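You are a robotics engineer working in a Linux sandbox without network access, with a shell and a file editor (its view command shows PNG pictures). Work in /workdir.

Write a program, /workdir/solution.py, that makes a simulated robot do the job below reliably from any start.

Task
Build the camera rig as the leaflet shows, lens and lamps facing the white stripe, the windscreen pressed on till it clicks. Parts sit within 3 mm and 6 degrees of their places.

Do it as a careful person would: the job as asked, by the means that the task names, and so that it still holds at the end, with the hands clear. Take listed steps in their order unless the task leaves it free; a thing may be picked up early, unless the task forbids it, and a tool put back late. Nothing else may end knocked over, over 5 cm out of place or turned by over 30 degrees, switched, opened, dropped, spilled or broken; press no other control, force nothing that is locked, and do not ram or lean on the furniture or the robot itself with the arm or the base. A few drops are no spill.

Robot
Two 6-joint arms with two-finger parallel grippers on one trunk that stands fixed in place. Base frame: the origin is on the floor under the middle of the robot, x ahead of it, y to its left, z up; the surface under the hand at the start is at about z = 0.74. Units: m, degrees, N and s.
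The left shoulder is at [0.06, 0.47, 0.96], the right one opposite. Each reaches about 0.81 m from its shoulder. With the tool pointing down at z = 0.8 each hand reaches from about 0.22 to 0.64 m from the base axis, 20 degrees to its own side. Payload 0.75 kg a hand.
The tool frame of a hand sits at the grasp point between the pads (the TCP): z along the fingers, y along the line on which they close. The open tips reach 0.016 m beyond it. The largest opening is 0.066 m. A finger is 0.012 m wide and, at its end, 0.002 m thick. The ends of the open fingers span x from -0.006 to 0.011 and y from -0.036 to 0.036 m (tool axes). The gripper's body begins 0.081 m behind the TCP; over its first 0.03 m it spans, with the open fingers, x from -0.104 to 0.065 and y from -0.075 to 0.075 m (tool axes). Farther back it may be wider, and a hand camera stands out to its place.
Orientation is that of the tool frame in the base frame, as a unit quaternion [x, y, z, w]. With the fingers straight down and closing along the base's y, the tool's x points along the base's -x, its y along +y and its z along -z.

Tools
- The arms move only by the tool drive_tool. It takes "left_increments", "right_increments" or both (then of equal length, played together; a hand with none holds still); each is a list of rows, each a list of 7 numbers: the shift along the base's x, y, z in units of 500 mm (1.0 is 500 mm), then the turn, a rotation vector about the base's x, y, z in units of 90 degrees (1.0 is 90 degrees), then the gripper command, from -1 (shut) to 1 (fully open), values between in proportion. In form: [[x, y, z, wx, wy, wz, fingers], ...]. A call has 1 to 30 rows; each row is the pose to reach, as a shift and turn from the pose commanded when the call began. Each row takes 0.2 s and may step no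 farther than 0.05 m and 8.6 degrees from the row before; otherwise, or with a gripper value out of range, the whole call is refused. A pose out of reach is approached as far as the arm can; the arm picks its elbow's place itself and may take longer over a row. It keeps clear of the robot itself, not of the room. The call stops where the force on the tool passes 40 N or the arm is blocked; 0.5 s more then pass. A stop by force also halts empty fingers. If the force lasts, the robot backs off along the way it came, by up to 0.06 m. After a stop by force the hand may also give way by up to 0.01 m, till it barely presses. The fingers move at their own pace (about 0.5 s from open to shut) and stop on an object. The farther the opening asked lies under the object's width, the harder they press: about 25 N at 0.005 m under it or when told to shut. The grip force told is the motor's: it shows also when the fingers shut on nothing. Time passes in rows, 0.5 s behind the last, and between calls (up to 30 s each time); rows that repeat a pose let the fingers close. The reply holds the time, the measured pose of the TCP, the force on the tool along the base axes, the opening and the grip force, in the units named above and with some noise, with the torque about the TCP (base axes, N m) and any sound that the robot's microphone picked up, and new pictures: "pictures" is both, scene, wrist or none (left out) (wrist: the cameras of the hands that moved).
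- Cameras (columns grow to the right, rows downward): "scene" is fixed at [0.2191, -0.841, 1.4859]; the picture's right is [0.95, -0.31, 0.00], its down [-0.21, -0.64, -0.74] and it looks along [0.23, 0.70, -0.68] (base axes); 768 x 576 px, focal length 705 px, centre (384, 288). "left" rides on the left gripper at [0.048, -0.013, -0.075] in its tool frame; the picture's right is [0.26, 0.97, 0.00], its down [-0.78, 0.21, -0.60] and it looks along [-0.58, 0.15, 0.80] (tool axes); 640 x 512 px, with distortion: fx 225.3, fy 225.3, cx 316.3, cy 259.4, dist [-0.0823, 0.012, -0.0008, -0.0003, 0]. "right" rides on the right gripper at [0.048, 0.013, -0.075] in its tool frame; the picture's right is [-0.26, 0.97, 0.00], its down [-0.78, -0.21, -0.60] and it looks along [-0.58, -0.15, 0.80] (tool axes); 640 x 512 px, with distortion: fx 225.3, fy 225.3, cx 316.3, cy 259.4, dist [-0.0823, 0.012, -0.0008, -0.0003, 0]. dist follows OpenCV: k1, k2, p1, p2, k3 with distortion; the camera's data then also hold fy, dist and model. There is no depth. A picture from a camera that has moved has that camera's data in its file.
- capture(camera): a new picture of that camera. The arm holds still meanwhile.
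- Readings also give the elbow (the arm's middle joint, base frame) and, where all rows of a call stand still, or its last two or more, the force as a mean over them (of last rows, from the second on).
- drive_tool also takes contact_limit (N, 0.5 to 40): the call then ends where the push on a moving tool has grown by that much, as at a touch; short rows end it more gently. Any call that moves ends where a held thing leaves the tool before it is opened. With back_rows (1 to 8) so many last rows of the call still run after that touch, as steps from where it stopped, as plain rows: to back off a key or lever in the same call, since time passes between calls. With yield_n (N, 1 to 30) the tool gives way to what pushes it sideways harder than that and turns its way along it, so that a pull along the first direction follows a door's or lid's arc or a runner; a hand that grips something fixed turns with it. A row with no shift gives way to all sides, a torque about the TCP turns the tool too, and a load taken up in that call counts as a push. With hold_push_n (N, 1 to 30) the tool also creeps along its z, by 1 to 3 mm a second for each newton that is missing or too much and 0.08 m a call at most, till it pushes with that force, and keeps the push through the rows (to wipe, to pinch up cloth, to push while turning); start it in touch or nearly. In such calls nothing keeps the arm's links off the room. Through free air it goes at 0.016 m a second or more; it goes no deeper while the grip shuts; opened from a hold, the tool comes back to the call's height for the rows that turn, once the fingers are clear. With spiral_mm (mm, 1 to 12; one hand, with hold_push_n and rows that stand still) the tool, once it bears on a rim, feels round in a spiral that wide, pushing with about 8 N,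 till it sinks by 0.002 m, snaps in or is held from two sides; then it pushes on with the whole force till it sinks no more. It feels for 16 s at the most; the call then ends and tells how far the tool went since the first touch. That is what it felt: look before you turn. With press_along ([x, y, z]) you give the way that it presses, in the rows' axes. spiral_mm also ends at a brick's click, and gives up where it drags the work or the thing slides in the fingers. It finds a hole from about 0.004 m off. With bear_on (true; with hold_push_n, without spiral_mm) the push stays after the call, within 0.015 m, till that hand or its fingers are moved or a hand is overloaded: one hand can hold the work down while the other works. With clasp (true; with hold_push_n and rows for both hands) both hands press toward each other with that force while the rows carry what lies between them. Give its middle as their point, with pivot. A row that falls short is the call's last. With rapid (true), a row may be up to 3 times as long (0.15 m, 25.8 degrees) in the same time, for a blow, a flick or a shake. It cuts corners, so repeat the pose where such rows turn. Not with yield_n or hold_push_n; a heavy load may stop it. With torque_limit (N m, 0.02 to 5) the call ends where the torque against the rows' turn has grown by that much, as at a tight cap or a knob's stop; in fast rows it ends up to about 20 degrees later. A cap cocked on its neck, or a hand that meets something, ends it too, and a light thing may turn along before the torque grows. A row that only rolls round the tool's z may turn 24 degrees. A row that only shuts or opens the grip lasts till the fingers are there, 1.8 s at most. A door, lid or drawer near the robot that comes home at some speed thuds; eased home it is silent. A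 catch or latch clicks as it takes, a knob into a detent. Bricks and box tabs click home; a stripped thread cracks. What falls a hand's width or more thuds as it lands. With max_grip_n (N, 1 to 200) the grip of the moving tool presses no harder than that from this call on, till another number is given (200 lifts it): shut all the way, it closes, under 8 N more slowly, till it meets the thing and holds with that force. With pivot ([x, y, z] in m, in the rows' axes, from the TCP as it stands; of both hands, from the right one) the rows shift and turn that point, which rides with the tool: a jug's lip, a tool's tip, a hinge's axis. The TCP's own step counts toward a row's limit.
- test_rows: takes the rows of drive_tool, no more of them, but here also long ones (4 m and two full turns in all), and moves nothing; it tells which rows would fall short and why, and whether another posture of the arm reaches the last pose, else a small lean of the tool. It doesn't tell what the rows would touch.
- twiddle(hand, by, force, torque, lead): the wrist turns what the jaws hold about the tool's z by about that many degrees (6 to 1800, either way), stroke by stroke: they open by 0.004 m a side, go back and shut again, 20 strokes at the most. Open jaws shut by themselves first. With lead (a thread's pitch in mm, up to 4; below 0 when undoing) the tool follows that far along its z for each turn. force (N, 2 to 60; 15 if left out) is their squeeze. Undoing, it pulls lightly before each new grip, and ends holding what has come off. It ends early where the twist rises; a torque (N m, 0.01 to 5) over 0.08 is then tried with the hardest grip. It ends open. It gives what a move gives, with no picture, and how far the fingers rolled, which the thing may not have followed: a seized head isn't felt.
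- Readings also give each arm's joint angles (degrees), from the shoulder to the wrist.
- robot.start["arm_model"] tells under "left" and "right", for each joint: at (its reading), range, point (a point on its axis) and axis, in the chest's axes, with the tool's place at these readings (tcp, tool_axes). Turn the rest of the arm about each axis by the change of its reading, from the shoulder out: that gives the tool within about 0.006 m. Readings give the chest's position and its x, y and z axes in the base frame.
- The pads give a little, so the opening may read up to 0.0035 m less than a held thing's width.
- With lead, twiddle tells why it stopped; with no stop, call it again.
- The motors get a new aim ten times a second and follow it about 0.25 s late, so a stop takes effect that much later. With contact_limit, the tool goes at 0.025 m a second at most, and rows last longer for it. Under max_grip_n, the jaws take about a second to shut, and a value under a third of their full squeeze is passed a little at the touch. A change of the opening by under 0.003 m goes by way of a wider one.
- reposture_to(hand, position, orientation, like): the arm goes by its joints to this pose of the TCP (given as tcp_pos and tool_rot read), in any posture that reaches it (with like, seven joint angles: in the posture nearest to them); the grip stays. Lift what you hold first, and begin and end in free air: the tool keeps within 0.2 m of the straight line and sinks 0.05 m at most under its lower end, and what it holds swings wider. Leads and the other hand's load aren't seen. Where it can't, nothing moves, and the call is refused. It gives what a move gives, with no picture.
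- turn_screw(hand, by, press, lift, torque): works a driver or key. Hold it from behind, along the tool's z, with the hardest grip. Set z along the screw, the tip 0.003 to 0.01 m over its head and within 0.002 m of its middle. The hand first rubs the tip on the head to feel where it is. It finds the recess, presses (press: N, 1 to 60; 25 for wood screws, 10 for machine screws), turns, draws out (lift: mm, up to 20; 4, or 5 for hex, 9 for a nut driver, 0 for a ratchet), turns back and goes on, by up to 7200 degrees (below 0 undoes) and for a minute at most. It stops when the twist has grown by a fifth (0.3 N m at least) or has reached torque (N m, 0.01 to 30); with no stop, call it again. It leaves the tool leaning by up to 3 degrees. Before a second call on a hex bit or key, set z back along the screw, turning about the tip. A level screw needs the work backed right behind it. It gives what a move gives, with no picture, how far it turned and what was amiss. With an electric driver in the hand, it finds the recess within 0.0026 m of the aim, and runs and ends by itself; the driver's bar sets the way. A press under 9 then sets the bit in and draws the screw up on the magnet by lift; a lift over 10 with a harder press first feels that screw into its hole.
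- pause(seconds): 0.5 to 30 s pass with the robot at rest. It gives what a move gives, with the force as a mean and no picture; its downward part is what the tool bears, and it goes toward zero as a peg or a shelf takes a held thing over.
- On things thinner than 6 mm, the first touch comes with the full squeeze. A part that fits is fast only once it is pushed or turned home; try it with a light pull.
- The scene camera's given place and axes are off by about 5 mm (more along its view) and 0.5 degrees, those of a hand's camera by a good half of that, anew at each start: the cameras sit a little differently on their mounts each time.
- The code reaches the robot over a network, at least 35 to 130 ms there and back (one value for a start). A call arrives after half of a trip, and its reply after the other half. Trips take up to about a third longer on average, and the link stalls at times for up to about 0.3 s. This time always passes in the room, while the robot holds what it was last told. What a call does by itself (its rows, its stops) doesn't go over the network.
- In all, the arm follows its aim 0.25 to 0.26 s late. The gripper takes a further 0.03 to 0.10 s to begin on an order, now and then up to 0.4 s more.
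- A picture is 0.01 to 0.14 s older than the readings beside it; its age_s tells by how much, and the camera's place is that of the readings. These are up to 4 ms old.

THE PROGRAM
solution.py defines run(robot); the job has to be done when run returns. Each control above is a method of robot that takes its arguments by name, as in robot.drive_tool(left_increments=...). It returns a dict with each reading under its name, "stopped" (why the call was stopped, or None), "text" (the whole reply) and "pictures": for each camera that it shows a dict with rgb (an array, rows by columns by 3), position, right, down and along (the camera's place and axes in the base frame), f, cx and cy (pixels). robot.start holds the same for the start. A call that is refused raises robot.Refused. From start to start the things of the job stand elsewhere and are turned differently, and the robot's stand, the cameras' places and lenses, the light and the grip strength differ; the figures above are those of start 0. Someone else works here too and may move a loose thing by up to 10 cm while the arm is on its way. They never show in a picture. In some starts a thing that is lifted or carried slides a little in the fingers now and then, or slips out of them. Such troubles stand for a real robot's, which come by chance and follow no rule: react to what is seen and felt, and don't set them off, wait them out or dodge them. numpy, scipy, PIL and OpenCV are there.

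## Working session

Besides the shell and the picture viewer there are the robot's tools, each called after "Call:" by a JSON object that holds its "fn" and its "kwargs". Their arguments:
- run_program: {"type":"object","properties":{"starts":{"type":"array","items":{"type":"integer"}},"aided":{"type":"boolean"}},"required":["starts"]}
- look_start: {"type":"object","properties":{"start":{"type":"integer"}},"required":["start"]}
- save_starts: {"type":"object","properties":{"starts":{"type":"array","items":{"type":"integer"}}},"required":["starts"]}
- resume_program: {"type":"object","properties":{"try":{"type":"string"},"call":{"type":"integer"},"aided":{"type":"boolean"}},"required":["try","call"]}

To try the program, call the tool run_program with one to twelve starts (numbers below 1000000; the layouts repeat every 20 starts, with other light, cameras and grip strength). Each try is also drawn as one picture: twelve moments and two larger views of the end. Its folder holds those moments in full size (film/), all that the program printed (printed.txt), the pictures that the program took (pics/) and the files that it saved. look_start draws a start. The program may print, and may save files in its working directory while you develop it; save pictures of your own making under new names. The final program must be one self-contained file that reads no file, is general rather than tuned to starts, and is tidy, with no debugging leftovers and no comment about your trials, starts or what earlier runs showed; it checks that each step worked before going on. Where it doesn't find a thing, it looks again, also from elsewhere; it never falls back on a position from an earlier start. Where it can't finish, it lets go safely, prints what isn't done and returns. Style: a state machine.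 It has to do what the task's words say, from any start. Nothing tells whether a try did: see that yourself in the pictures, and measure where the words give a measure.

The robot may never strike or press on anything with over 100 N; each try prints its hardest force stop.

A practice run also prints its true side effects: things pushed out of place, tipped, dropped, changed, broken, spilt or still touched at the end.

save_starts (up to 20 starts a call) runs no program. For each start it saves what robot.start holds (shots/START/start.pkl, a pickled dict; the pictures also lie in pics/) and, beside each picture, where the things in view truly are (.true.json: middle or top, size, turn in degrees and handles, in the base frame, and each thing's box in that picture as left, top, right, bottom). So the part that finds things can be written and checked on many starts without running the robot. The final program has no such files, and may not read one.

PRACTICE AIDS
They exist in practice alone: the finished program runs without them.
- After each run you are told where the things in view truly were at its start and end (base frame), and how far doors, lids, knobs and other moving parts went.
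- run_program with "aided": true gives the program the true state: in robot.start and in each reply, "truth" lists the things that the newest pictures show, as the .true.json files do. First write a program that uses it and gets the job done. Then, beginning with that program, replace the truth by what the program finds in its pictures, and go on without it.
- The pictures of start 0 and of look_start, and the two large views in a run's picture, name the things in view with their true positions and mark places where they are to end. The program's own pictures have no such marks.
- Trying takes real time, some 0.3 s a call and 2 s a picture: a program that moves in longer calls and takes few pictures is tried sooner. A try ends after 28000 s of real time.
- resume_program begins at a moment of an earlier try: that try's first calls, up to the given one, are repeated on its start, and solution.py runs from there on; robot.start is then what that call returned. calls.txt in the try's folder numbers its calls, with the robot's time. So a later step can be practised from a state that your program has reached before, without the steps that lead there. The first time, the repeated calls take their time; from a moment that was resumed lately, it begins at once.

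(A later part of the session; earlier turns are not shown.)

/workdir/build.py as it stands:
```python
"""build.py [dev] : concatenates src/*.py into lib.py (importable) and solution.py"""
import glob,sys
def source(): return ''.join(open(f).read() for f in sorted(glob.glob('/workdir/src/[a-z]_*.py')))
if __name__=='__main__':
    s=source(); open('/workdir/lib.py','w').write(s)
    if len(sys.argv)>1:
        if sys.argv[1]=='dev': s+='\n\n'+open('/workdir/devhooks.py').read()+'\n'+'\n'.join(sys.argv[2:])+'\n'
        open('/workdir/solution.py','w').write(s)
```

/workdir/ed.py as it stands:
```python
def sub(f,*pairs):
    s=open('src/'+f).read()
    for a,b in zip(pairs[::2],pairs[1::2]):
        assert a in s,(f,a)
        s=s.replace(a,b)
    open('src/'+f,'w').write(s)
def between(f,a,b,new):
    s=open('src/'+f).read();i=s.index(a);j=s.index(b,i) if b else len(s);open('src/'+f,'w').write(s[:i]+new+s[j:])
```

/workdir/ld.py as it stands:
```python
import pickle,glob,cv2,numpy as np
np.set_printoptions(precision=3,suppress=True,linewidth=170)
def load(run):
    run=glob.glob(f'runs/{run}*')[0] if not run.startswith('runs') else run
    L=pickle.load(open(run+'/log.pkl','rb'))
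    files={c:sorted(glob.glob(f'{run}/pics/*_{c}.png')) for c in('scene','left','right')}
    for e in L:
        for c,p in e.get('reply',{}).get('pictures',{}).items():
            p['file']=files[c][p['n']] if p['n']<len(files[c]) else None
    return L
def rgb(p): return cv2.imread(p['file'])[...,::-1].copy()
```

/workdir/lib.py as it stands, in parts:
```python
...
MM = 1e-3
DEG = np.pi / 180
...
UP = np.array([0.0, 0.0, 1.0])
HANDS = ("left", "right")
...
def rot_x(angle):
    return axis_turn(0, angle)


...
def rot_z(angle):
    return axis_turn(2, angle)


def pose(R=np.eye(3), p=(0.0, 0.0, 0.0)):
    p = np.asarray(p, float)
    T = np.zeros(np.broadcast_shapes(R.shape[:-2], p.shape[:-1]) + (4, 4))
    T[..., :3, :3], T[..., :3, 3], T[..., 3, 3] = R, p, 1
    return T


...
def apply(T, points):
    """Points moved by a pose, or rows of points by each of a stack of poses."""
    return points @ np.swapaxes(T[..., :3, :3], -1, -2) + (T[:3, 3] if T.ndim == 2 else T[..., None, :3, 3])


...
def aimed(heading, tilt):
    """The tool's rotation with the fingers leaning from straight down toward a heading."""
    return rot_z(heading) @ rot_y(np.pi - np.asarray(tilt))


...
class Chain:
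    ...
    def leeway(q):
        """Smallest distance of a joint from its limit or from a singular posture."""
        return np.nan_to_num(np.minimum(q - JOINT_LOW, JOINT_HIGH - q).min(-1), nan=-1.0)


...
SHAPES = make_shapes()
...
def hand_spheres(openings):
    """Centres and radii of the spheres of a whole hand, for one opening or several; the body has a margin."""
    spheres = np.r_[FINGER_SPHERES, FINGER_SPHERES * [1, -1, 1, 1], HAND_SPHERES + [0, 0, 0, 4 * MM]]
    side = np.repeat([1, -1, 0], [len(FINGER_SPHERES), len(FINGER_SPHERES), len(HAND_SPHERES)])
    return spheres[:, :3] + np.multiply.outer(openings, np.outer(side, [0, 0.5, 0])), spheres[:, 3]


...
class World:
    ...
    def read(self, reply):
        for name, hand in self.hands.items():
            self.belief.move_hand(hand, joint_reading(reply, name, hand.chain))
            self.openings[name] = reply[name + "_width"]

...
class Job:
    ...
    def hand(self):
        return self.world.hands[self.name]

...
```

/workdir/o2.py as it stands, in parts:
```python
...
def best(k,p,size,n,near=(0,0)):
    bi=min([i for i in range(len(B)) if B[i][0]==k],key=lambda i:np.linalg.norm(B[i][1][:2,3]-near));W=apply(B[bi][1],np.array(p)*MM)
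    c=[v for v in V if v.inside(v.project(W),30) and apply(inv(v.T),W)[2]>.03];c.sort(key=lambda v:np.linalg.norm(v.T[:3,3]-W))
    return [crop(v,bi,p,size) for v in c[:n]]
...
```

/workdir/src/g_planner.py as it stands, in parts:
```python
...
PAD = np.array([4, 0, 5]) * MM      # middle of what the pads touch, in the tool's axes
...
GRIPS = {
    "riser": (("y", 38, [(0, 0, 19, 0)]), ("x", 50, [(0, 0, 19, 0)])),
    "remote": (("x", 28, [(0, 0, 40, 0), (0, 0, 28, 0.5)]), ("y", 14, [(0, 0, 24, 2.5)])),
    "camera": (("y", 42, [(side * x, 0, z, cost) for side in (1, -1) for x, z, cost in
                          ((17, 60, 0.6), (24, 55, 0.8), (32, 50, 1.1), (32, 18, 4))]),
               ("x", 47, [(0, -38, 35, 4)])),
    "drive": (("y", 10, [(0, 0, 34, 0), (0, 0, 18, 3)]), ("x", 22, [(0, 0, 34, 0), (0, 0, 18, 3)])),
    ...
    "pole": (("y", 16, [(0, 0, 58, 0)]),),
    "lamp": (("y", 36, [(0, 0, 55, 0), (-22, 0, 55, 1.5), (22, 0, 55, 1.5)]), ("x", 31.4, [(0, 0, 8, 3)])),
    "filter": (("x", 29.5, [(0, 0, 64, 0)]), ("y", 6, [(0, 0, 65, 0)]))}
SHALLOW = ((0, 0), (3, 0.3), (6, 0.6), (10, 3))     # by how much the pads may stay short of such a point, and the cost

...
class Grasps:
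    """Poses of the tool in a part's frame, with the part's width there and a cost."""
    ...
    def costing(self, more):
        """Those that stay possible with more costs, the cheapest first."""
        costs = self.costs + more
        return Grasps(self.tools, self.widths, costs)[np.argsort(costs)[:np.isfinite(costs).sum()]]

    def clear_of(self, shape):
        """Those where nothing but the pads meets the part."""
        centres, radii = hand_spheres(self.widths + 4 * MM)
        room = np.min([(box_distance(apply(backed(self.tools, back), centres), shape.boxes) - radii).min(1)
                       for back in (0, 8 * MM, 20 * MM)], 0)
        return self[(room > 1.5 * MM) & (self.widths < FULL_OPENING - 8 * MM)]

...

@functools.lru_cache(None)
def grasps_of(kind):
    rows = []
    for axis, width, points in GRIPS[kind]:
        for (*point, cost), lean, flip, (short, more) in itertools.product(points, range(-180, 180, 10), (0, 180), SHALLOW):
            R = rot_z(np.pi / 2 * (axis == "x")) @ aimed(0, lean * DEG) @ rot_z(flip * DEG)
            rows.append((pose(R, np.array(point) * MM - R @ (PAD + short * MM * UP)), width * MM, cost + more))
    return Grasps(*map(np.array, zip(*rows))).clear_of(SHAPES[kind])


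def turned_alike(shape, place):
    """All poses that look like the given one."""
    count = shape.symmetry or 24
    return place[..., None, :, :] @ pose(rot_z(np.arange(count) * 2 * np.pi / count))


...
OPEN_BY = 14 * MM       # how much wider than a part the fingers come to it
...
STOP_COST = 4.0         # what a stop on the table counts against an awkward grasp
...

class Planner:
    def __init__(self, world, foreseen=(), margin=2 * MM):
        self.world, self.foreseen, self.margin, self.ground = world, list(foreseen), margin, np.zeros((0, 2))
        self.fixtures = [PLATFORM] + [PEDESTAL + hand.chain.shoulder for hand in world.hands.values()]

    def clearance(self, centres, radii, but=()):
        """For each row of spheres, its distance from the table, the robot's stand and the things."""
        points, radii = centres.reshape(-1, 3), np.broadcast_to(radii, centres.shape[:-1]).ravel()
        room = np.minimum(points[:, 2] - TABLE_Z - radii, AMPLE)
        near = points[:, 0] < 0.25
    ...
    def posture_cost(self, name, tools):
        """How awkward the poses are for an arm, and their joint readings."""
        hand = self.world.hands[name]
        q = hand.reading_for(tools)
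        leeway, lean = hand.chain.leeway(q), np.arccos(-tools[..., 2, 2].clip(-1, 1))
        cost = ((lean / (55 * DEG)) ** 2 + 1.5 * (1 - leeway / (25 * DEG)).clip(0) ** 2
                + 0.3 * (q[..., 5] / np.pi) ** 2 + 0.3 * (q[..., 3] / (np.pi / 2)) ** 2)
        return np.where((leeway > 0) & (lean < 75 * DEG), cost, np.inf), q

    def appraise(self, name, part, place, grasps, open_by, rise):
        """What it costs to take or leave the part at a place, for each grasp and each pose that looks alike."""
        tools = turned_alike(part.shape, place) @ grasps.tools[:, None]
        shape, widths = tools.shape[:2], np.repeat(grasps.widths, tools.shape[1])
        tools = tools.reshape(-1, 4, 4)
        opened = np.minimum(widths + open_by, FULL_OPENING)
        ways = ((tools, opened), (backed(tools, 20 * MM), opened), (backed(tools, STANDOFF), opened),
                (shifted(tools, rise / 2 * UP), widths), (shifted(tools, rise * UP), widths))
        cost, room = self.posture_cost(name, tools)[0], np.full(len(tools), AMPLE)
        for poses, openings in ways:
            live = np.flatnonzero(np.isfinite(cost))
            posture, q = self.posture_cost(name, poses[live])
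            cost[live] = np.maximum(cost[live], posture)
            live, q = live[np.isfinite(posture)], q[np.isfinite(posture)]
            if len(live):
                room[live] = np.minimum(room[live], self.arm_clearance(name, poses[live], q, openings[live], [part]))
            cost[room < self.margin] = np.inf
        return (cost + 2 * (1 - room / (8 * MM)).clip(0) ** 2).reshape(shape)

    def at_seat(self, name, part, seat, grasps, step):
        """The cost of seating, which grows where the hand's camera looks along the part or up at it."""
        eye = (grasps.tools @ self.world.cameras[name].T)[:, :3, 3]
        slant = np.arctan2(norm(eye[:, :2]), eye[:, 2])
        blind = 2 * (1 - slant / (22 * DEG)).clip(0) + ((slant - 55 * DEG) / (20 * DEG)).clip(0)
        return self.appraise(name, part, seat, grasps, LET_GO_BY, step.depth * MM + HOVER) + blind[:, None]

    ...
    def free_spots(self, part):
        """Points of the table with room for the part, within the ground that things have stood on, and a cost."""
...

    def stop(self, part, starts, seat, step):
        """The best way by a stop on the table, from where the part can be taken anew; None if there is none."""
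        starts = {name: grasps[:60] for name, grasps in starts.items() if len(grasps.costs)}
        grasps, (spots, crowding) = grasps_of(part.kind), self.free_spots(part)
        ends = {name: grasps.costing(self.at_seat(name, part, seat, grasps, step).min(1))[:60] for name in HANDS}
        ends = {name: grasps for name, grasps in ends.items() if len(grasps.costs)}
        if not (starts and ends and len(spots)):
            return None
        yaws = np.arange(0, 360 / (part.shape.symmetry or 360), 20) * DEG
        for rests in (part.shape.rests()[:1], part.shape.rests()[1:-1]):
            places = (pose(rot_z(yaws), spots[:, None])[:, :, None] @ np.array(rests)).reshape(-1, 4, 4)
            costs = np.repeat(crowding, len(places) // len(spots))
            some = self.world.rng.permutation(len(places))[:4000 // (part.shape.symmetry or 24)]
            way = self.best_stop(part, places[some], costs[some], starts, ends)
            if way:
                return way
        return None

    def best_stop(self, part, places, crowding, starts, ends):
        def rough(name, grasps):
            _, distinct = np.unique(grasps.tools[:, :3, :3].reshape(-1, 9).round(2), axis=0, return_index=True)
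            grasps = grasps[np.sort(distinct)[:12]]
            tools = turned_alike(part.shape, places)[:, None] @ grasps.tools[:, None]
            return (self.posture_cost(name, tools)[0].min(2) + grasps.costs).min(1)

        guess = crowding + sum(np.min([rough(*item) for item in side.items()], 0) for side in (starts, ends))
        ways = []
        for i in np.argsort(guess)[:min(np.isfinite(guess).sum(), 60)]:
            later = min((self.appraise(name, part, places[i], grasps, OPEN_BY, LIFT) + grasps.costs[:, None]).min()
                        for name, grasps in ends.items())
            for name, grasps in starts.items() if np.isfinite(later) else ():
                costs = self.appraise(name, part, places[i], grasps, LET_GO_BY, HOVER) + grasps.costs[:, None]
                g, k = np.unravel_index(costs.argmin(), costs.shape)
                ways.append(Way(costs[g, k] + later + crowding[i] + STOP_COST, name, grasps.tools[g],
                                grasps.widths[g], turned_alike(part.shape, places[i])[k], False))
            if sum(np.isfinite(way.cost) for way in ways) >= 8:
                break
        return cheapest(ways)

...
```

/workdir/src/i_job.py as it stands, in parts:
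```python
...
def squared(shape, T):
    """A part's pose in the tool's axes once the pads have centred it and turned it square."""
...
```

```bash
cd /workdir && cat p2.py; cat tr.py; ls runs | tail -20; ls /tmp/snap; python tr.py 015_start44 200 225 | cut -c1-170
```

```text
"""p2.py layouts : planner dry run for parts in all their rests at random free spots"""
from p1 import *
for k in map(int,sys.argv[1:]):
    W=layout(k);P=Planner(W);L=Planner(W,margin=-.5*MM);placed={'base':W.of_kind('base')[0]};rng=np.random.default_rng(k);done=set()
    for st in STEPS:
        if st.host not in placed: continue
        parts=[b for b in W.of_kind(st.kind) if b not in placed.values()]
        if not parts: continue
        p=parts[0];seat=placed[st.host].place()@st.seat;out=[];t=time.process_time()
        for i,rest in enumerate(p.shape.rests()[1:] if st.kind not in done else []):
            spots,c=P.free_spots(p);spots=spots[c<1];p.T=pose(rot_z(rng.uniform(0,6.3)),spots[rng.integers(len(spots))])@rest;txt=''
            for n in range(4):
                w=P.pick(p,seat,st) or L.pick(p,seat,st)
                if not w: txt+='NONE';break
                txt+='%s%.0f-%.0f/%.0f'%(w.hand[0].upper(),*(np.arccos(-(T@w.tool)[2,2])/DEG for T in(p.T,w.target)),w.cost)
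                if w.seats: break
                p.T=w.target;txt+='>'
            out.append(txt)
        if out: print(k,st.kind,'%.0fs'%(time.process_time()-t),*out,flush=True)
        done.add(st.kind);p.T=seat;placed[st.name]=p
"""tr.py RUN [from to] : compact trace; with call numbers the full lines"""
import sys,glob,re
L=open(glob.glob(f'runs/{sys.argv[1]}*/trace.txt')[0]).read().split('\n')[:-1]
if len(sys.argv)>2:
    for l in L:
        if int(sys.argv[2])<=int(l.split()[0])<=int(sys.argv[3]): print(re.sub(r' +',' ',l).replace('-0.0','0').replace(' 0.0',' 0'))
else:
    out=''
    for l in L:
        w=l.split()
        if w[2]=='==': out+='\n'+' '.join(w[:2]+w[3:])+' :'
        elif w[2]=='SETBACK': out+=' !!['+w[0]+' '+' '.join(w[4:])[:60]+']'
        elif w[2]=='see':
            m=re.findall(r'([a-z]{3})(\d+)',l.split('|')[1]);k=out.split('\n')[-1].split();kind=k[k.index('cost')-2][:3] if 'cost' in k else ''
            out+=' '+w[3]+'='+('/'.join(v for n,v in m if n==kind) or '-')
        elif w[2] in('creep','push'): out+=' '+w[2][0]+('(click)' if 'click' in l else '')
        elif w[3]=='->' and w[4] in('SEARCH','PRESS_HOME','FINISH'): out+=' '+w[4][:5]+w[0]
        if 'sound' in l: out+=' {'+l.split('sound')[1][:30]+'}'
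    print(out)
009_start20
009_start21
009_start23
009_start25
009_start27
009_start29
009_start31
009_start33
009_start36
009_start38
010_start43
011_start63
012_start63
013_start63
014_start40
014_start41
014_start47
015_start42
015_start44
015_start58
015_start42
015_start44
015_start58
200 382 grip 2 seat 0 0 0.6 0 0 0 | F 0.6 -0.1 -1.1 w 44.6
201 384 travel 5 seat 0 0 0.6 0 0 0 | F 4.9 -2.6 -1.7 w 44.6
201 384 see l26 seat 0 0.1 0.7 0.2 0.1 0 | lam75
201 384 check -> CHOOSE
201 384 == right lamp lamp right cost 3.7 seats lean 30>30 w 36
202 388 travel 16 tool 480.0 489.2 -564.9 -10.9 22.8 -28.4 | F 2.1 0.6 0.9 w 44.6
203 392 travel 15 tool -3.3 0.1 -55.0 0.1 -0.3 -0.2 | F -7.0 -3.9 0.1 w 49.7
203 392 see r68 tool -2.9 -0.6 -54.7 0.1 -0.3 -0.2 | lam84
204 394 travel 5 tool -1.0 0.2 -13.3 0 -0.2 0.2 | F -8.1 -3.6 0.5 w 49.7
204 394 see r69 tool -1.0 0.2 -13.4 0 -0.2 0.2 | lam82
205 395 creep 2 tool -1.1 0.6 0.1 -0.2 0.2 0.1 | F -8.3 -3.4 1.4 w 49.7
205 395 approach -> GRASP
206 396 grip 2 tool -1.9 1.6 0.4 -0.5 0.1 0.2 | F 1.9 0.4 0.8 w 35.6
207 398 travel 6 inhand 1.8 0 -0.4 0 -0.1 0 | F 1.9 1.3 -3.8 w 35.6
207 398 see r70 inhand 1.1 0.1 0.1 0.1 -0.1 0.1 | lam83
207 398 grasp -> CARRY
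208 401 SETBACK carry stopped in row 10 (right hand): the held thing left the tool; the commanded pose is now the measured one
209 402 grip 2 | F 0.5 0.5 0.1 w 65.3
209 402 recover -> CHOOSE
209 402 choose -> SEARCH
210 404 travel 5 | F -0.8 0.9 1.3 w 65.3
210 404 see r71 | 
211 407 travel 11 | F 0.2 -0.4 1.0 w 65.3
211 407 see r72 | pol82
211 407 search -> CHOOSE
211 407 SETBACK choose no way to take the part
211 407 recover -> CHOOSE
211 407 choose -> SEARCH
212 413 travel 7 | F 3.5 2.0 -2.0 w 65.3
212 413 see r73 | pol65
214 419 travel 20 | F 1.4 1.4 -2.4 w 65.3
214 419 see r74 | pol78
214 419 search -> CHOOSE
214 419 SETBACK choose no way to take the part
214 419 recover -> CHOOSE
214 419 choose -> SEARCH
215 424 travel 5 | F -1.5 -0.4 1.9 w 65.3
215 424 see r75 | pol79
216 429 travel 15 | F -0.4 1.2 1.5 w 65.3
216 429 see r76 | pol77
216 429 search -> CHOOSE
216 429 SETBACK choose no way to take the part
216 429 recover -> CHOOSE
216 429 choose -> SEARCH
217 435 travel 10 | F 0.2 0.1 -2.2 w 65.3
217 435 see r77 | pol65
219 441 travel 20 | F 1.0 0.2 -2.9 w 65.3
219 441 see r78 | pol82
219 441 search -> CHOOSE
219 441 SETBACK choose no way to take the part
219 441 recover -> CHOOSE
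219 441 choose -> FINISH
220 448 travel 14 | F 2.7 -1.0 0.5 w 65.3
220 448 finish -> DONE
```

```bash
cd /workdir && cat p1.py rp.py sv.py ed.py; ls runs/015_start44 | head -20
```

```text
from tv import *
import sys
def layout(k):
    r=pickle.load(open(f'shots/{k}/start.pkl','rb'));W=World(r)
    R=[dict(truth=json.load(open(f'shots/{k}/pics/000_{c}.true.json'))['things']) for c in('scene',)+HANDS]
    if glob.glob(f'runs/009_start{k+20}'): R+=[e['reply'] for e in pickle.load(open(f'runs/009_start{k+20}/log.pkl','rb'))]
    for kind,T in truths(R): W.add(kind,T,spread(1,1))
    if k==18: W.add('battery',pose(rot_z(-1*DEG+np.pi/2),[.493,-.211,.74])@SHAPES['battery'].rests()[2],spread(1,1))
    return W
if __name__=='__main__':
  for k in map(int,sys.argv[1:]):
    W=layout(k);P=Planner(W);placed={'base':W.of_kind('base')[0]};out=[];t=time.process_time()
    for st in STEPS:
        if st.host not in placed: continue
        parts=[b for b in W.of_kind(st.kind) if b not in placed.values()]
        if not parts: out.append('-');continue
        seat=placed[st.host].place()@pose(p=np.array(st.foot)*MM);txt=st.kind[:3]+':'
        for n in range(3):
            ways=[(P.pick(p,seat,st),p) for p in parts];ways=[w for w in ways if w[0]]
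            if not ways: txt+='NONE';parts[0].T=seat;placed[st.name]=parts[0];break
            w,p=min(ways,key=lambda w:w[0].cost);lean=np.arccos(-(w.target@w.tool)[2,2])/DEG
            txt+='%s%.0f/%.1f'%(w.hand[0].upper(),lean,w.cost)
            p.T=w.target;parts=[p]
            if w.seats: p.T=seat;placed[st.name]=p;break
            txt+='>'
        out.append(txt)
    print(k,'%.0fs'%(time.process_time()-t),*out,flush=True)
"""rp.py RUN [pics like r18 l3 ...] : replays the run with ITS program (runs/RUN/prog.py), pickles (world, view) at each picture to /tmp/snap/RUN/<pic>.pkl"""
import sys,os,glob,pickle,importlib.util,copy,numpy as np
from ld import load,rgb
class End(BaseException): pass
class Replay:
    class Refused(Exception): pass
    def __init__(s,run,last=10**6): s.L=load(run);s.i=0;s.last=last;s.start=s.get()
    def get(s):
        if s.i>=len(s.L) or s.i>s.last: raise End
        e=s.L[s.i];s.i+=1
        if 'refused' in e: raise s.Refused(e['refused'])
        r=dict(e['reply']);r['pictures']={c:dict(p,rgb=rgb(p)) for c,p in r['pictures'].items()};return r
    def __getattr__(s,name): return lambda **kw: s.get()
def module(path):
    spec=importlib.util.spec_from_file_location('lib',path);m=importlib.util.module_from_spec(spec);sys.modules['lib']=m;spec.loader.exec_module(m);return m
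def dump(job,v,path):
    maps,im=v.maps,v.image;v.maps={};shapes={}
    for b in set(job.world.bodies)|set(v.shares): shapes[b]=b.shape;b.shape=None
    pickle.dump(dict(world=job.world,view=v,part=job.part,step=job.step,way=job.way,built=job.built,name=job.name),open(path,'wb'))
    for b,s in shapes.items(): b.shape=s
    v.maps=maps
if __name__=='__main__':
    run=glob.glob(f'runs/{sys.argv[1]}*')[0];m=module(run+'/prog.py');out='/tmp/snap/'+sys.argv[1];os.makedirs(out,exist_ok=True)
    R=Replay(run,*map(int,sys.argv[2:]))
    m.ON_SEE=lambda job,v,robot: dump(job,v,'%s/%s%d.pkl'%(out,job.name[0],robot.count[job.name]))
    os.chdir(out)
    for e in R.L:
        for p in e.get('reply',{}).get('pictures',{}).values(): p['file']='/workdir/'+p['file'] if p['file'] else None
    try: m.run(R)
    except End: pass
"""sv.py RUN size zoom pics... -> v/a.png ; a pic with a trailing - has no overlay; size 0 = whole"""
from tv import *
import sys
ims=[];size,z=int(sys.argv[2]),int(sys.argv[3])
for n in sys.argv[4:]:
    d=snap(sys.argv[1],n.rstrip('-'));W,v=d['world'],d['view'];kw=dict(mask=False,bodies=[Body('drive',pose(p=(9,9,9)))]) if n[-1]=='-' else {}
    ims.append(crop(W,v,d['part'],size,z,**kw) if size else draw(W,v,z=z,**kw))
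    cv2.putText(ims[-1],n,(4,14),0,.5,(0,255,255),1)
mont(ims,min(len(ims),max(1,1290//ims[0].shape[1])),'v/a.png')
def sub(f,*pairs):
    s=open('src/'+f).read()
    for a,b in zip(pairs[::2],pairs[1::2]):
        assert a in s,(f,a)
        s=s.replace(a,b)
    open('src/'+f,'w').write(s)
def between(f,a,b,new):
    s=open('src/'+f).read();i=s.index(a);j=s.index(b,i) if b else len(s);open('src/'+f,'w').write(s[:i]+new+s[j:])
calls.txt
film
film.png
log.pkl
pics
printed.txt
prog.py
solution.py
trace.txt
```

```bash
cd /workdir && export OMP_NUM_THREADS=1 OPENBLAS_NUM_THREADS=1 && cp -r src src_015 && cat > e1.py <<'EOF'
from ed import *
sub('g_planner.py',
'''    "lamp": (("y", 36, [(0, 0, 55, 0), (-22, 0, 55, 1.5), (22, 0, 55, 1.5)]), ("x", 31.4, [(0, 0, 8, 3)])),''',
'''    "lamp": (("y", 36, [(0, 0, 55, 0), (-22, 0, 55, 1.5), (22, 0, 55, 1.5)]), ("x", 31, [(0, 0, 8, 3)]),
             ("z", 56, [(-28, 0, 46, 3), (28, 0, 46, 3)])),''',
'''("x", 47, [(0, -38, 35, 4)])),''','''("x", 49, [(0, -38, 35, 4)]), ("z", 49, [(0, -38, 35, 4)])),''',
'''SHALLOW = (''','''CLOSING = {"x": rot_z(np.pi / 2), "y": np.eye(3), "z": rot_x(np.pi / 2)}
SHALLOW = (''')
between('g_planner.py','@functools.lru_cache(None)\ndef grasps_of','def turned_alike','''@functools.lru_cache(None)
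def grasps_of(kind):
    rows = []
    for axis, width, points in GRIPS[kind]:
        for lean, flip in itertools.product(range(-180, 180, 10), (0, 180)):
            R = CLOSING[axis] @ aimed(0, lean * DEG) @ rot_z(flip * DEG)
            rows += [(pose(R, np.array(point) * MM - R @ (PAD + short * MM * UP)), width * MM, cost + more)
                     for *point, cost in points for short, more in SHALLOW]
    return Grasps(*map(np.array, zip(*rows))).clear_of(SHAPES[kind])


''')
sub('g_planner.py','''class Planner:
''','''def lean_cost(tools):
    lean = np.arccos(-tools[..., 2, 2].clip(-1, 1))
    return np.where(lean < 75 * DEG, (lean / (55 * DEG)) ** 2, np.inf)


def steady_rests(shape):
    """The ways in which a part may be left on the table."""
    size = np.diff(shape.bounds, axis=0)[0]
    extents = [np.abs(rest[:3, :3]) @ size for rest in shape.rests()]
    return [rest for rest, (x, y, z) in zip(shape.rests(), extents) if min(x, y) > 0.15 * z]


def on_bare_table(shape, rest, grasps):
    """What the grasps cost for a part that rests with nothing around it, within easy reach."""
    tools = turned_alike(shape, rest) @ grasps.tools[:, None]
    centres, radii = hand_spheres(grasps.widths + OPEN_BY)
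    room = ((centres[:, None] @ tools[..., 2, :3, None])[..., 0] - radii).min(2) + tools[..., 2, 3]
    return (lean_cost(tools) + crowding_cost(room, 1 * MM)).min(1) + (rest[2, 2] < 0.7)


def crowding_cost(room, margin):
    return np.where(room < margin, np.inf, 2 * (1 - room / (8 * MM)).clip(0) ** 2)


class Planner:
''',
'''        leeway, lean = hand.chain.leeway(q), np.arccos(-tools[..., 2, 2].clip(-1, 1))
        cost = ((lean / (55 * DEG)) ** 2 + 1.5 * (1 - leeway / (25 * DEG)).clip(0) ** 2
                + 0.3 * (q[..., 5] / np.pi) ** 2 + 0.3 * (q[..., 3] / (np.pi / 2)) ** 2)
        return np.where((leeway > 0) & (lean < 75 * DEG), cost, np.inf), q''',
'''        leeway = hand.chain.leeway(q)
        cost = (lean_cost(tools) + 1.5 * (1 - leeway / (25 * DEG)).clip(0) ** 2
                + 0.3 * (q[..., 5] / np.pi) ** 2 + 0.3 * (q[..., 3] / (np.pi / 2)) ** 2)
        return np.where(leeway > 0, cost, np.inf), q''',
'''        return (cost + 2 * (1 - room / (8 * MM)).clip(0) ** 2).reshape(shape)''',
'''        return (cost + crowding_cost(room, self.margin)).reshape(shape)''')
between('g_planner.py','    def stop(self','    def best_stop','''    def stop(self, part, starts, seat, step):
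        """The best way by stops on the table, where the part is taken anew; None if there is none."""
        shape, grasps, (spots, crowding) = part.shape, grasps_of(part.kind), self.free_spots(part)
        rests = steady_rests(shape)
        at_rest = np.array([on_bare_table(shape, rest, grasps) for rest in rests])
        to_go = np.array([self.at_seat(name, part, seat, grasps, step).min(1) for name in HANDS])
        for _ in range(2):
            from_rest = (at_rest + grasps.costs + to_go.min(0)).min(1, keepdims=True)
            to_go = np.minimum(to_go, 1.5 * STOP_COST + (at_rest + from_rest).min(0))
        options = []
        for rest, there in zip(rests, at_rest):
            arrive = {name: held.best(on_bare_table(shape, rest, held)) for name, held in starts.items()}
            leave = {name: grasps.costing(costs, there) for name, costs in zip(HANDS, to_go)}
            options.append((arrive, leave, rest))
        raise NotImplementedError

''')
EOF
echo
```

```text
(no output)
```

```bash
cd /workdir && export OMP_NUM_THREADS=1 OPENBLAS_NUM_THREADS=1 && python - <<'EOF'
s=open('e1.py').read()
s=s[:s.index("between('g_planner.py','    def stop(self'")].replace('("x", 49,','("x", 50,').replace('("z", 49,','("z", 50,').replace('+ (rest[2, 2] < 0.7)','+ 0.5 * (rest[2, 2] < 0.7)')
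s=s.replace('''def crowding_cost(room, margin):''','''def suited(shape, rest, offers):
    """The least cost for a part that rests in a given way, and each hand\\'s best grasps for that."""
    least, best = np.inf, {}
    for name, grasps in offers.items():
        costs = grasps.costs + on_bare_table(shape, rest, grasps)
        if np.isfinite(costs).any():
            least, best[name] = min(least, costs.min()), grasps[np.argsort(costs)[:min(np.isfinite(costs).sum(), 60)]]
    return least, best


def crowding_cost(room, margin):''')
s+='''
between('g_planner.py','    def stop(self','    def best_stop',\'\'\'    def stop(self, part, starts, seat, step):
        """The best way by stops on the table, where the part is taken anew; None if there is none."""
        shape, grasps, (spots, crowding) = part.shape, grasps_of(part.kind), self.free_spots(part)
        if not (len(spots) and any(len(start.costs) for start in starts.values())):
            return None
        rests = steady_rests(shape)
        at_rest = np.array([on_bare_table(shape, rest, grasps) for rest in rests])
        to_go = np.array([self.at_seat(name, part, seat, grasps, step).min(1) for name in HANDS])
        for _ in range(2):
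            from_rest = (at_rest + grasps.costs + to_go.min(0)).min(1, keepdims=True)
            to_go = np.minimum(to_go, 1.5 * STOP_COST + (at_rest + from_rest).min(0))
        ends = {name: grasps.costing(costs) for name, costs in zip(HANDS, to_go)}
        options = [(rest, *suited(shape, rest, starts), *suited(shape, rest, ends)) for rest in rests]
        yaws = np.arange(0, 360 / (shape.symmetry or 1), 20) * DEG
        for rest, _, arriving, _, leaving in sorted(options, key=lambda option: option[1] + option[3]):
            places = (pose(rot_z(yaws), spots[:, None]) @ rest).reshape(-1, 4, 4)
            some = self.world.rng.permutation(len(places))[:4000 // (shape.symmetry or 12)]
            way = arriving and leaving and self.best_stop(part, places[some], crowding[some // len(yaws)],
                                                          arriving, leaving)
            if way:
                return way
        return None

\'\'\')
sub('i_job.py',\'\'\'def squared(shape, T):
    """A part's pose in the tool's axes once the pads have centred it and turned it square."""
    closing = T[1, :3] * [1, 1, 0]
    if shape.symmetry:
        closing[np.abs(closing[:2]).argmin()] = 0
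\'\'\',\'\'\'def squared(shape, T, middle):
    """A part's pose in the tool's axes once the pads have turned it square and centred its point `middle`."""
    closing = T[1, :3] * (np.abs(T[1, :3]) == np.abs(T[1, :3]).max() if shape.symmetry else [1, 1, 0])
\'\'\','[0, -T[1, 3], 0]','[0, -apply(T, middle)[1], 0]','squared(part.shape, part.T)','squared(part.shape, part.T, apply(self.way.tool, PAD))','part.T[1, :2]).max()','part.T[1, :3]).max()')
'''
open('e1.py','w').write(s)
EOF
python e1.py && python build.py && (python p2.py 3 & python p2.py 4; wait)
```

```text
4 riser 9s R60-30/8 R40-50/4 R40-50/20>R40-50/8>R10-10/1
3 riser 14s R40-50/3 R0-0/8>R50-40/4 L60-30/12>L50-40/4
4 remote 21s L20-20/22>L20-70/11>R10-10/0 R30-60/10>R10-10/0 R40-50/19>R60-30/9
4 camera 7s NONE R0-0/9>R50-40/3 L50-40/6 R40-50/9>R0-0/2 R30-60/12>R30-60/4
3 remote 23s L20-70/11>R10-10/0 R10-10/16>R60-30/9 L60-30/20>R30-60/9>R0-0/0
4 drive 10s NONE L20-20/11>L30-60/3 R40-50/14>R30-60/3
3 camera 11s NONE L30-60/10>R0-0/2 L40-50/6 L30-60/4 L30-60/12>R30-60/4
4 battery 9s R30-60/7 R10-10/8>R30-60/3 R30-60/13>R30-60/3
3 drive 9s R0-0/14>R40-50/6 R30-60/3 L50-40/19>L40-50/6
4 holder 6s R30-60/4 R40-50/11>R30-60/3
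3 battery 9s R20-70/6 R10-10/7>R30-60/3 L30-60/14>L30-60/3
4 microphone 10s R10-10/9>L40-50/3 R60-30/11>R20-70/4
3 holder 8s L30-60/3 R10-10/18>R40-50/10>R30-60/3
4 pole 6s R40-50/8>L10-10/0 L50-40/12>L20-70/5
3 microphone 11s R0-0/8>R40-50/3 L50-40/13>L30-60/3
3 windscreen 5s L25-70/5 R30-60/9>R30-60/2
3 pole 4s L30-60/6 L50-40/13>L30-60/4
4 lamp 30s L50-40/19>R30-60/8>L20-70/2 R20-70/7>L10-10/0 R40-50/11>L40-50/2 R20-20/6>L50-40/2 R40-50/16>R30-60/8>L10-10/0
4 filter 4s NONE NONE NONE
3 lamp 24s R20-70/13>L20-70/2 R10-10/12>R40-50/6>L10-10/0 L30-60/17>L40-50/6>L10-10/0 L20-70/2 L0-0/14>L40-50/8>L20-70/2
3 filter 5s L20-70/9 NONE NONE
```

```bash
cd /workdir && export OMP_NUM_THREADS=1 OPENBLAS_NUM_THREADS=1 && cat > p3.py <<'EOF'
from p1 import *
kind=sys.argv[1];sh=SHAPES[kind];g=grasps_of(kind);print(len(g.costs))
for i,rest in enumerate(sh.rests()):
    tools=turned_alike(sh,rest)@g.tools[:,None];c,r=hand_spheres(g.widths+OPEN_BY)
    room=((c[:,None]@tools[...,2,:3,None])[...,0]-r).min(2)+tools[...,2,3]
    lean=np.arccos(-tools[...,2,2].clip(-1,1))/DEG
    ok=(room>-.5*MM)&(lean<75)
    if i==int(sys.argv[2]):
        for a,b in zip(*np.nonzero(ok)):
            up=np.arccos(-g.tools[a,2,2])/DEG
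            if up<76 and b==0: print('w%.0f cost %.1f lean %.0f seatlean %.0f room %.1f camz %.0f'%(g.widths[a]*1e3,g.costs[a],lean[a,b],up,room[a,b]*1e3,tools[a,b,2,0]*100))
EOF
python p3.py filter 1
```

```text
414
w30 cost 3.0 lean 20 seatlean 70 room -0.4 camz -34
w30 cost 3.0 lean 20 seatlean 70 room 1.0 camz 34
w30 cost 3.0 lean 30 seatlean 60 room 0.7 camz 50
w30 cost 3.0 lean 40 seatlean 50 room 0.4 camz 64
```

```bash
cd /workdir && export OMP_NUM_THREADS=1 OPENBLAS_NUM_THREADS=1 && cat dims.py; cat sv3.py; for r in 015_start58 015_start42 015_start44; do python tr.py $r | grep -a -A1 micro | cut -c1-260; done
```

```text
"""dims.py KIND RUN[,RUN] [maxdist] : fits the dims of a kind jointly over the snapshots"""
from tv import *
import sys
class D(dict):
    __getattr__=dict.__getitem__
def make(kind,d):
    S=Shape()
    if kind=='camera':
        S.box(118,d.d,0,66,'dark',d.r).tube(upright(ring(d.lr,-d.d/2,d.lx,d.lz)),upright(ring(d.lr,d.ly,d.lx,d.lz)),'dark')
        return S.pocket(d.bw,d.bd,36,66,d.bx,d.by,d.c).pocket(d.hw,d.hd,52,66,d.hx,d.hy,d.c).pocket(d.dw,d.dd,44,66,d.dx,d.dy,d.c)
    if kind=='base':
        S.box(340,d.d,0,22,'dark',d.r).decal(rect(d.sw,d.sd,22.1,0,d.sy),'white')
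        S.pocket(d.rw,d.rd,14,22,d.rx,d.ry,d.c_).pocket(d.mw,d.md,8,22,d.mx,d.my,d.c_)
        return S.pocket(d.pw,d.pw,4,22,d.p1,d.py,d.c_).pocket(d.pw,d.pw,4,22,d.p2,d.py,d.c_)
    if kind=='lamp':
        S.box(80,d.d,d.h,74,'dark',d.r).box(d.nw,d.nd,0,d.h,'dark',0,0,d.ny).pocket(d.bw,d.bd,40,74,d.bx,d.by,d.c).pocket(d.sw,d.sd,24,74,0,d.sy,d.c2)
        return S.outline(upright(rect(d.ww,d.wh,-d.d/2-.05,0,d.wz)))
    if kind=='riser': return S.box(50,d.d,0,d.h,'red',d.r).box(d.tw,d.td,d.h-d.r2,36,'pale',d.r2)
    if kind=='holder':
        S.box(28,28,d.h,34,'grey',d.r).box(d.tw,d.tw,0,d.h+d.r2,'grey',d.r2);return S.outline(ring(d.b,d.rz)).solid(np.r_[ring(10.4,18),ring(11.4,34)],-1)
    if kind=='battery': return S.box(d.w,d.d,0,48,'blue',d.r).decal(rect(d.lw,d.ld,48.05),'white')
    if kind=='drive': return S.box(d.w,d.d,0,44,'orange',d.r)
    if kind=='pole': return S.box(d.w,d.w,0,85,'pale',d.r)
    if kind=='remote':
        S.box(d.w,d.d,0,56,'white',d.r)
        for y in (-d.by,d.by): S.outline(upright(ring(d.b,y,0,d.bz,12)))
        return S
    if kind=='filter': return S.box(68,d.t,0,d.h,'amber',d.r).box(d.tw,d.td,d.h,70,'amber',d.r2)
    if kind=='microphone': return S.tube(ring(d.r,0),ring(d.r,d.h),'pale').tube(ring(d.rc,d.h),ring(d.rc,64),'dark')
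    if kind=='windscreen': return S.tube(ring(18,0),ring(18,d.h),'green').tube(ring(18,d.h),ring(d.r,d.t),'green')
INIT=dict(camera=dict(d=42,r=.7,lr=24,lx=0,lz=35,ly=-51,bw=33.8,bd=15.8,bx=36,by=0,c=1,hw=18.8,hd=18.8,hx=-3,hy=0,dw=22.8,dd=10.8,dx=-40,dy=0),
 base=dict(d=120,r=.7,sw=330,sd=10,sy=-52,rw=50.8,rd=38.8,rx=0,ry=0,c_=1,mw=28.8,md=14.8,mx=85,my=-30.5,pw=16.8,p1=-135,p2=135,py=0),
 lamp=dict(d=36,r=.4,h=18,nw=31.4,nd=31.4,ny=0,bw=33.8,bd=15.8,bx=0,by=5,c=1,c2=1,sw=68.8,sd=3.8,sy=-11.5,ww=60,wh=36,wz=49),
 riser=dict(d=38,h=26,tw=30,td=18,r=.4,r2=.4),holder=dict(h=13,tw=18,b=10.4,rz=33,r=.4,r2=1),battery=dict(w=33,d=15,r=1.3,lw=24.3,ld=8.2),drive=dict(w=22,d=10,r=1.3),
 remote=dict(w=28,d=14,r=2.4,by=7.1,b=6.8,bz=41),pole=dict(w=16,r=1.2),filter=dict(t=3,h=54,tw=29.5,td=6,r=.2,r2=1),microphone=dict(r=9.9,rc=9.8,h=46),windscreen=dict(h=33,r=11,t=40))
kind=sys.argv[1];d=D(INIT[kind]);maxd=float(sys.argv[3]) if len(sys.argv)>3 else .2
obs=[]
for run in (os.listdir('/tmp/snap') if sys.argv[2]=='all' else sys.argv[2].split(',')):
    for f in sorted(glob.glob(f'/tmp/snap/{run}/[lr][0-9]*.pkl')):
        s=snap(run,os.path.basename(f)[:-4]);W,v=s['world'],s['view']
        for b in W.of_kind(kind):
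            if v.shares.get(b,0)>.45 and norm(b.middle()-v.camera.place()[:3,3])<maxd and b.place()[2,2]>.8: obs.append([W,v,b,inv(v.camera.place())@b.place()])
obs=obs[::max(1,len(obs)//60)];print(kind,len(obs),'views',end=' ');keys=[k for k in d if k[-1]!='_']
for it in range(5):
    S=make(kind,d);Sk=[make(kind,D(d,**{k:d[k]+.01})) for k in keys];H=np.eye(len(keys))/3**2;g=np.array([INIT[kind][k]-d[k] for k in keys])/3**2;loc=[];rs=[]
    for o in obs:
        W,v,b,T=o;eye=inv(T)[:3,3];E,tr=S.edges_from(eye);al=E[:,1]-E[:,0]
        n=np.ceil(norm(al)/norm(E.mean(1)-eye)*v.f/3).astype(int).clip(1,70);wh=np.repeat(np.arange(len(E)),n);t=((np.arange(len(wh))-np.repeat(np.cumsum(n)-n,n)+.5)/n[wh])[:,None]
        pts=lambda E:E[wh,0]*(1-t)+E[wh,1]*t
        P=pts(E);keep=~S.hides(eye,P)&v.sees(apply(T,P))&(norm(np.cross(unit(al)[wh],unit(P-eye)))>.2)
        if keep.sum()<12: loc.append(None);continue
        keep&=~W.hidden(v.camera.place()[:3,3],apply(v.camera.place()@T,P),[b])
        if keep.sum()<12: loc.append(None);continue
        Pc=apply(T,P[keep]);O=Outline(Pc,unit(al)[wh][keep]@T[:3,:3].T,(tr/(1+n/10))[wh][keep],T[:3,3]);uv,nm,J=O.flow(v);J=(nm[:,None]@J)[:,0]
        off,con=v.match(uv,nm,3 if it<2 else 1.5);w=O.weights*((con-1.5)/5).clip(0,1)/(1+(off/(1.5 if it<2 else .7))**2)**2/.45**2
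        K=np.array([(J[:,:3]*((pts(s.edges_from(eye)[0])-P)[keep]@T[:3,:3].T)).sum(1)/.01 for s in Sk]).T
        A=np.linalg.inv(J.T*w@J+np.diag(spread(1.0,1.0)**-2));B=J.T*w@K;bb=J.T*w@off
        H+=K.T*w@K-B.T@A@B;g+=K.T*w@off-B.T@A@bb;loc.append((A,B,bb));rs.append(np.average(off**2,weights=w+1e-9))
    x=np.linalg.solve(H,g)
    for k,e in zip(keys,x): d[k]+=e
    for o,l in zip(obs,loc):
        if l: o[3]=nudge(o[3],l[0]@(l[2]-l[1]@x))
print('rms %.2f'%np.sqrt(np.mean(rs)),' '.join('%s=%.2f(%.2f)'%(k,d[k],s) for k,s in zip(keys,np.sqrt(np.diag(np.linalg.inv(H))))))
"""sv3.py RUN kind[index] size zoom pics : crops round a thing; prints its best local fit"""
from tv import *
import sys
ims=[];size,z=int(sys.argv[3]),int(sys.argv[4]);k=sys.argv[2];i=0
if k[-1].isdigit(): k,i=k[:-1],int(k[-1])
for n in sys.argv[5:]:
    d=snap(sys.argv[1],n.rstrip('-'));W,v=d['world'],d['view'];b=W.of_kind(k)[i];kw=dict(mask=False,bodies=[Body('drive',pose(p=(9,9,9)))]) if n[-1]=='-' else {}
    ims.append(crop(W,v,b,size,z,**kw));cv2.putText(ims[-1],n,(4,14),0,.5,(0,255,255),1)
    s,p=W.trial(v,b.shape,b.place(),spread(4,3),[b]);print(n,'%.2f'%s,(gap(inv(b.place())@p,np.eye(4))*U).round(1),'T',(b.T[:3,3]*1e3).round(1))
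mont(ims,min(len(ims),max(1,1290//ims[0].shape[1])),'v/a.png')
130 295 microphone microphone left cost 0.8 seats lean 30>30 w 20 : l27=68 l28=61 c l29=79 l30=77 l31=80 c l32=78 c p PRESS141 p l33=78 !![146 the part isn't in its place]
146 325 microphone microphone left cost 0.5 seats lean 25>30 w 20 : l34=76 l35=69 c l36=73 l37=71 l38=74 c l39=75 c PRESS155 p l40=76 !![159 the part isn't in its place]
159 347 microphone microphone right cost 0.6 seats lean 26>30 w 20 : r39=78 r40=66 c r41=76 r42=76 r43=78 c r44=79 c c c p PRESS172 p r45=81 !![178 the part isn't in its place]
178 379 microphone microphone right cost 0.5 seats lean 25>30 w 20 : r46=77 r47=72 c r48=81 r49=72 r50=79 c r51=79 c c c p PRESS190 p r52=70
194 403 windscreen windscreen right cost 2.9 seats lean 40>40 w 36 : r53=80 r54=86 c r55=90 r56=73 r57=73 c r58=80 c c PRESS204 { snap} p r59=73
130 288 microphone microphone left cost 2.0 seats lean 40>40 w 20 : l15=66 l16=69 c l17=78 l18=79 l19=77 c l20=77 c p PRESS141 p p l21=73
146 319 windscreen windscreen right cost 0.9 seats lean 30>29 w 36 : r50=84 r51=80 c r52=88 r53=63 r54=68 c r55=67 c c p p r56=66 r57=68 c c c c p p r58=68 r59=66 c c c c p p PRESS174 { snap} p r60=72
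102 200 microphone microphone left cost 0.8 seats lean 30>30 w 20 : l6=71 l7=64 c c l8=78 l9=78 l10=80 c l11=80 c c c PRESS116 p l12=75 !![121 the part isn't in its place]
121 236 microphone microphone right cost 0.1 seats lean 9>10 w 20 : r47=72 r48=64 c c c r49=76 r50=74 r51=75 c r52=73 c c p PRESS135 p p r53=83
141 272 windscreen windscreen right cost 0.5 seats lean 20>20 w 36 : r54=84 r55=70 c r56=64 r57=65 r58=70 c r59=79 c c c c PRESS153 { snap} p r60=87
```

```bash
cd /workdir && export OMP_NUM_THREADS=1 OPENBLAS_NUM_THREADS=1 && python tr.py 015_start58 138 147 | cut -c1-150;python tr.py 015_start58 155 159 | cut -c1-150; python sv3.py 015_start58 microphone 100 4 l33 l33- l40 l40- r45 r45-
```

```text
138 315 travel 3 miss -0.4 0.8 26.0 -0.3 0.2 0 | F -1.5 1.4 0 w 18.5
138 315 see l31 miss -0.7 0.8 25.8 -0.8 -0.1 0 | hol85 mic80
139 317 creep 2 miss 0 -0.6 20.8 -0.3 0.2 0 | F 0.4 -0.4 0.6 w 18.5
139 317 see l32 miss 0.2 -0.8 20.8 -0.5 0.1 0 | hol76 mic78
140 318 creep 2 miss -0.5 0.9 13.6 0.4 0 0 | F 1.1 -1.4 1.8 w 18.5
141 319 push 1 miss -3.3 -1.4 10.2 -0.2 0.6 0 | F 0.8 -0.2 0.4 w 18.5
141 319 insert -> PRESS_HOME
142 320 slide 2 miss -2.0 -0.5 5.1 0.2 0.2 0 | F 0.8 -1.7 2.8 w 18.5
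143 321 slide 1 miss -1.3 0 1.3 0.3 0.1 0 | F 0.6 -1.3 2.4 w 18.5
143 321 press_home -> CHECK
144 322 push 2 miss -1.1 -0.3 1.7 0.4 0.2 0 | F 1.7 -2.0 -0.2 w 18.5
145 323 grip 2 seat 0 0 0.8 0 0 0 | F 1.6 -1.4 -0.3 w 27.3
146 325 travel 5 seat 0 0 0.8 0 0 0 | F 5.3 -5.0 0.5 w 27.3
146 325 see l33 seat 0.8 0.2 -4.0 -3.8 3.4 0 | hol82 mic78
146 325 SETBACK check the part isn't in its place
146 325 recover -> CHOOSE
146 325 == microphone microphone left cost 0.5 seats lean 25>30 w 20
147 328 travel 4 tool -0.4 0.2 -57.6 0.2 -0.2 0.1 | F -4.4 5.4 -2.1 w 33.4
147 328 see l34 tool 0 0.5 -58.5 0.5 -1.0 0.9 | hol86 mic76
155 342 creep 2 miss 0 -0.6 8.9 -0.5 0.1 0 | F 1.3 -0.7 1.4 w 18.5
155 342 insert -> PRESS_HOME
156 343 slide 2 miss 0.1 -0.7 1.0 -0.4 -0.1 0 | F 0.4 -2.0 1.7 w 18.5
156 343 press_home -> CHECK
157 344 push 2 miss -0.2 -0.6 0.7 -0.2 0.1 0 | F 1.5 -1.6 -0.5 w 18.5
158 345 grip 2 seat 0 0 0.4 0 0 0 | F 2.7 -3.7 0.7 w 27.3
159 347 travel 5 seat 0 0 0.4 0 0 0 | F 5.0 -5.2 0 w 27.3
159 347 see l40 seat 0.4 0.4 -5.0 -5.7 3.0 0 | hol86 mic76
159 347 SETBACK check the part isn't in its place
159 347 recover -> CHOOSE
159 347 == microphone microphone right cost 0.6 seats lean 26>30 w 20
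l33 0.79 [-2.2  0.8 -1.2  1.6  0.6  0.3] T [ 0.8  0.2 13. ]
l33- 0.79 [-2.2  0.8 -1.2  1.6  0.6  0.3] T [ 0.8  0.2 13. ]
l40 0.77 [-0.6  0.1 -1.2  0.8 -0.8 -0.4] T [ 0.4  0.4 12. ]
l40- 0.77 [-0.6  0.1 -1.2  0.8 -0.8 -0.4] T [ 0.4  0.4 12. ]
r45 0.77 [ -2.  -10.2  -2.2  -7.8   1.   -0.7] T [-0.3  0.2 13.3]
r45- 0.77 [ -2.  -10.2  -2.2  -7.8   1.   -0.7] T [-0.3  0.2 13.3]
```

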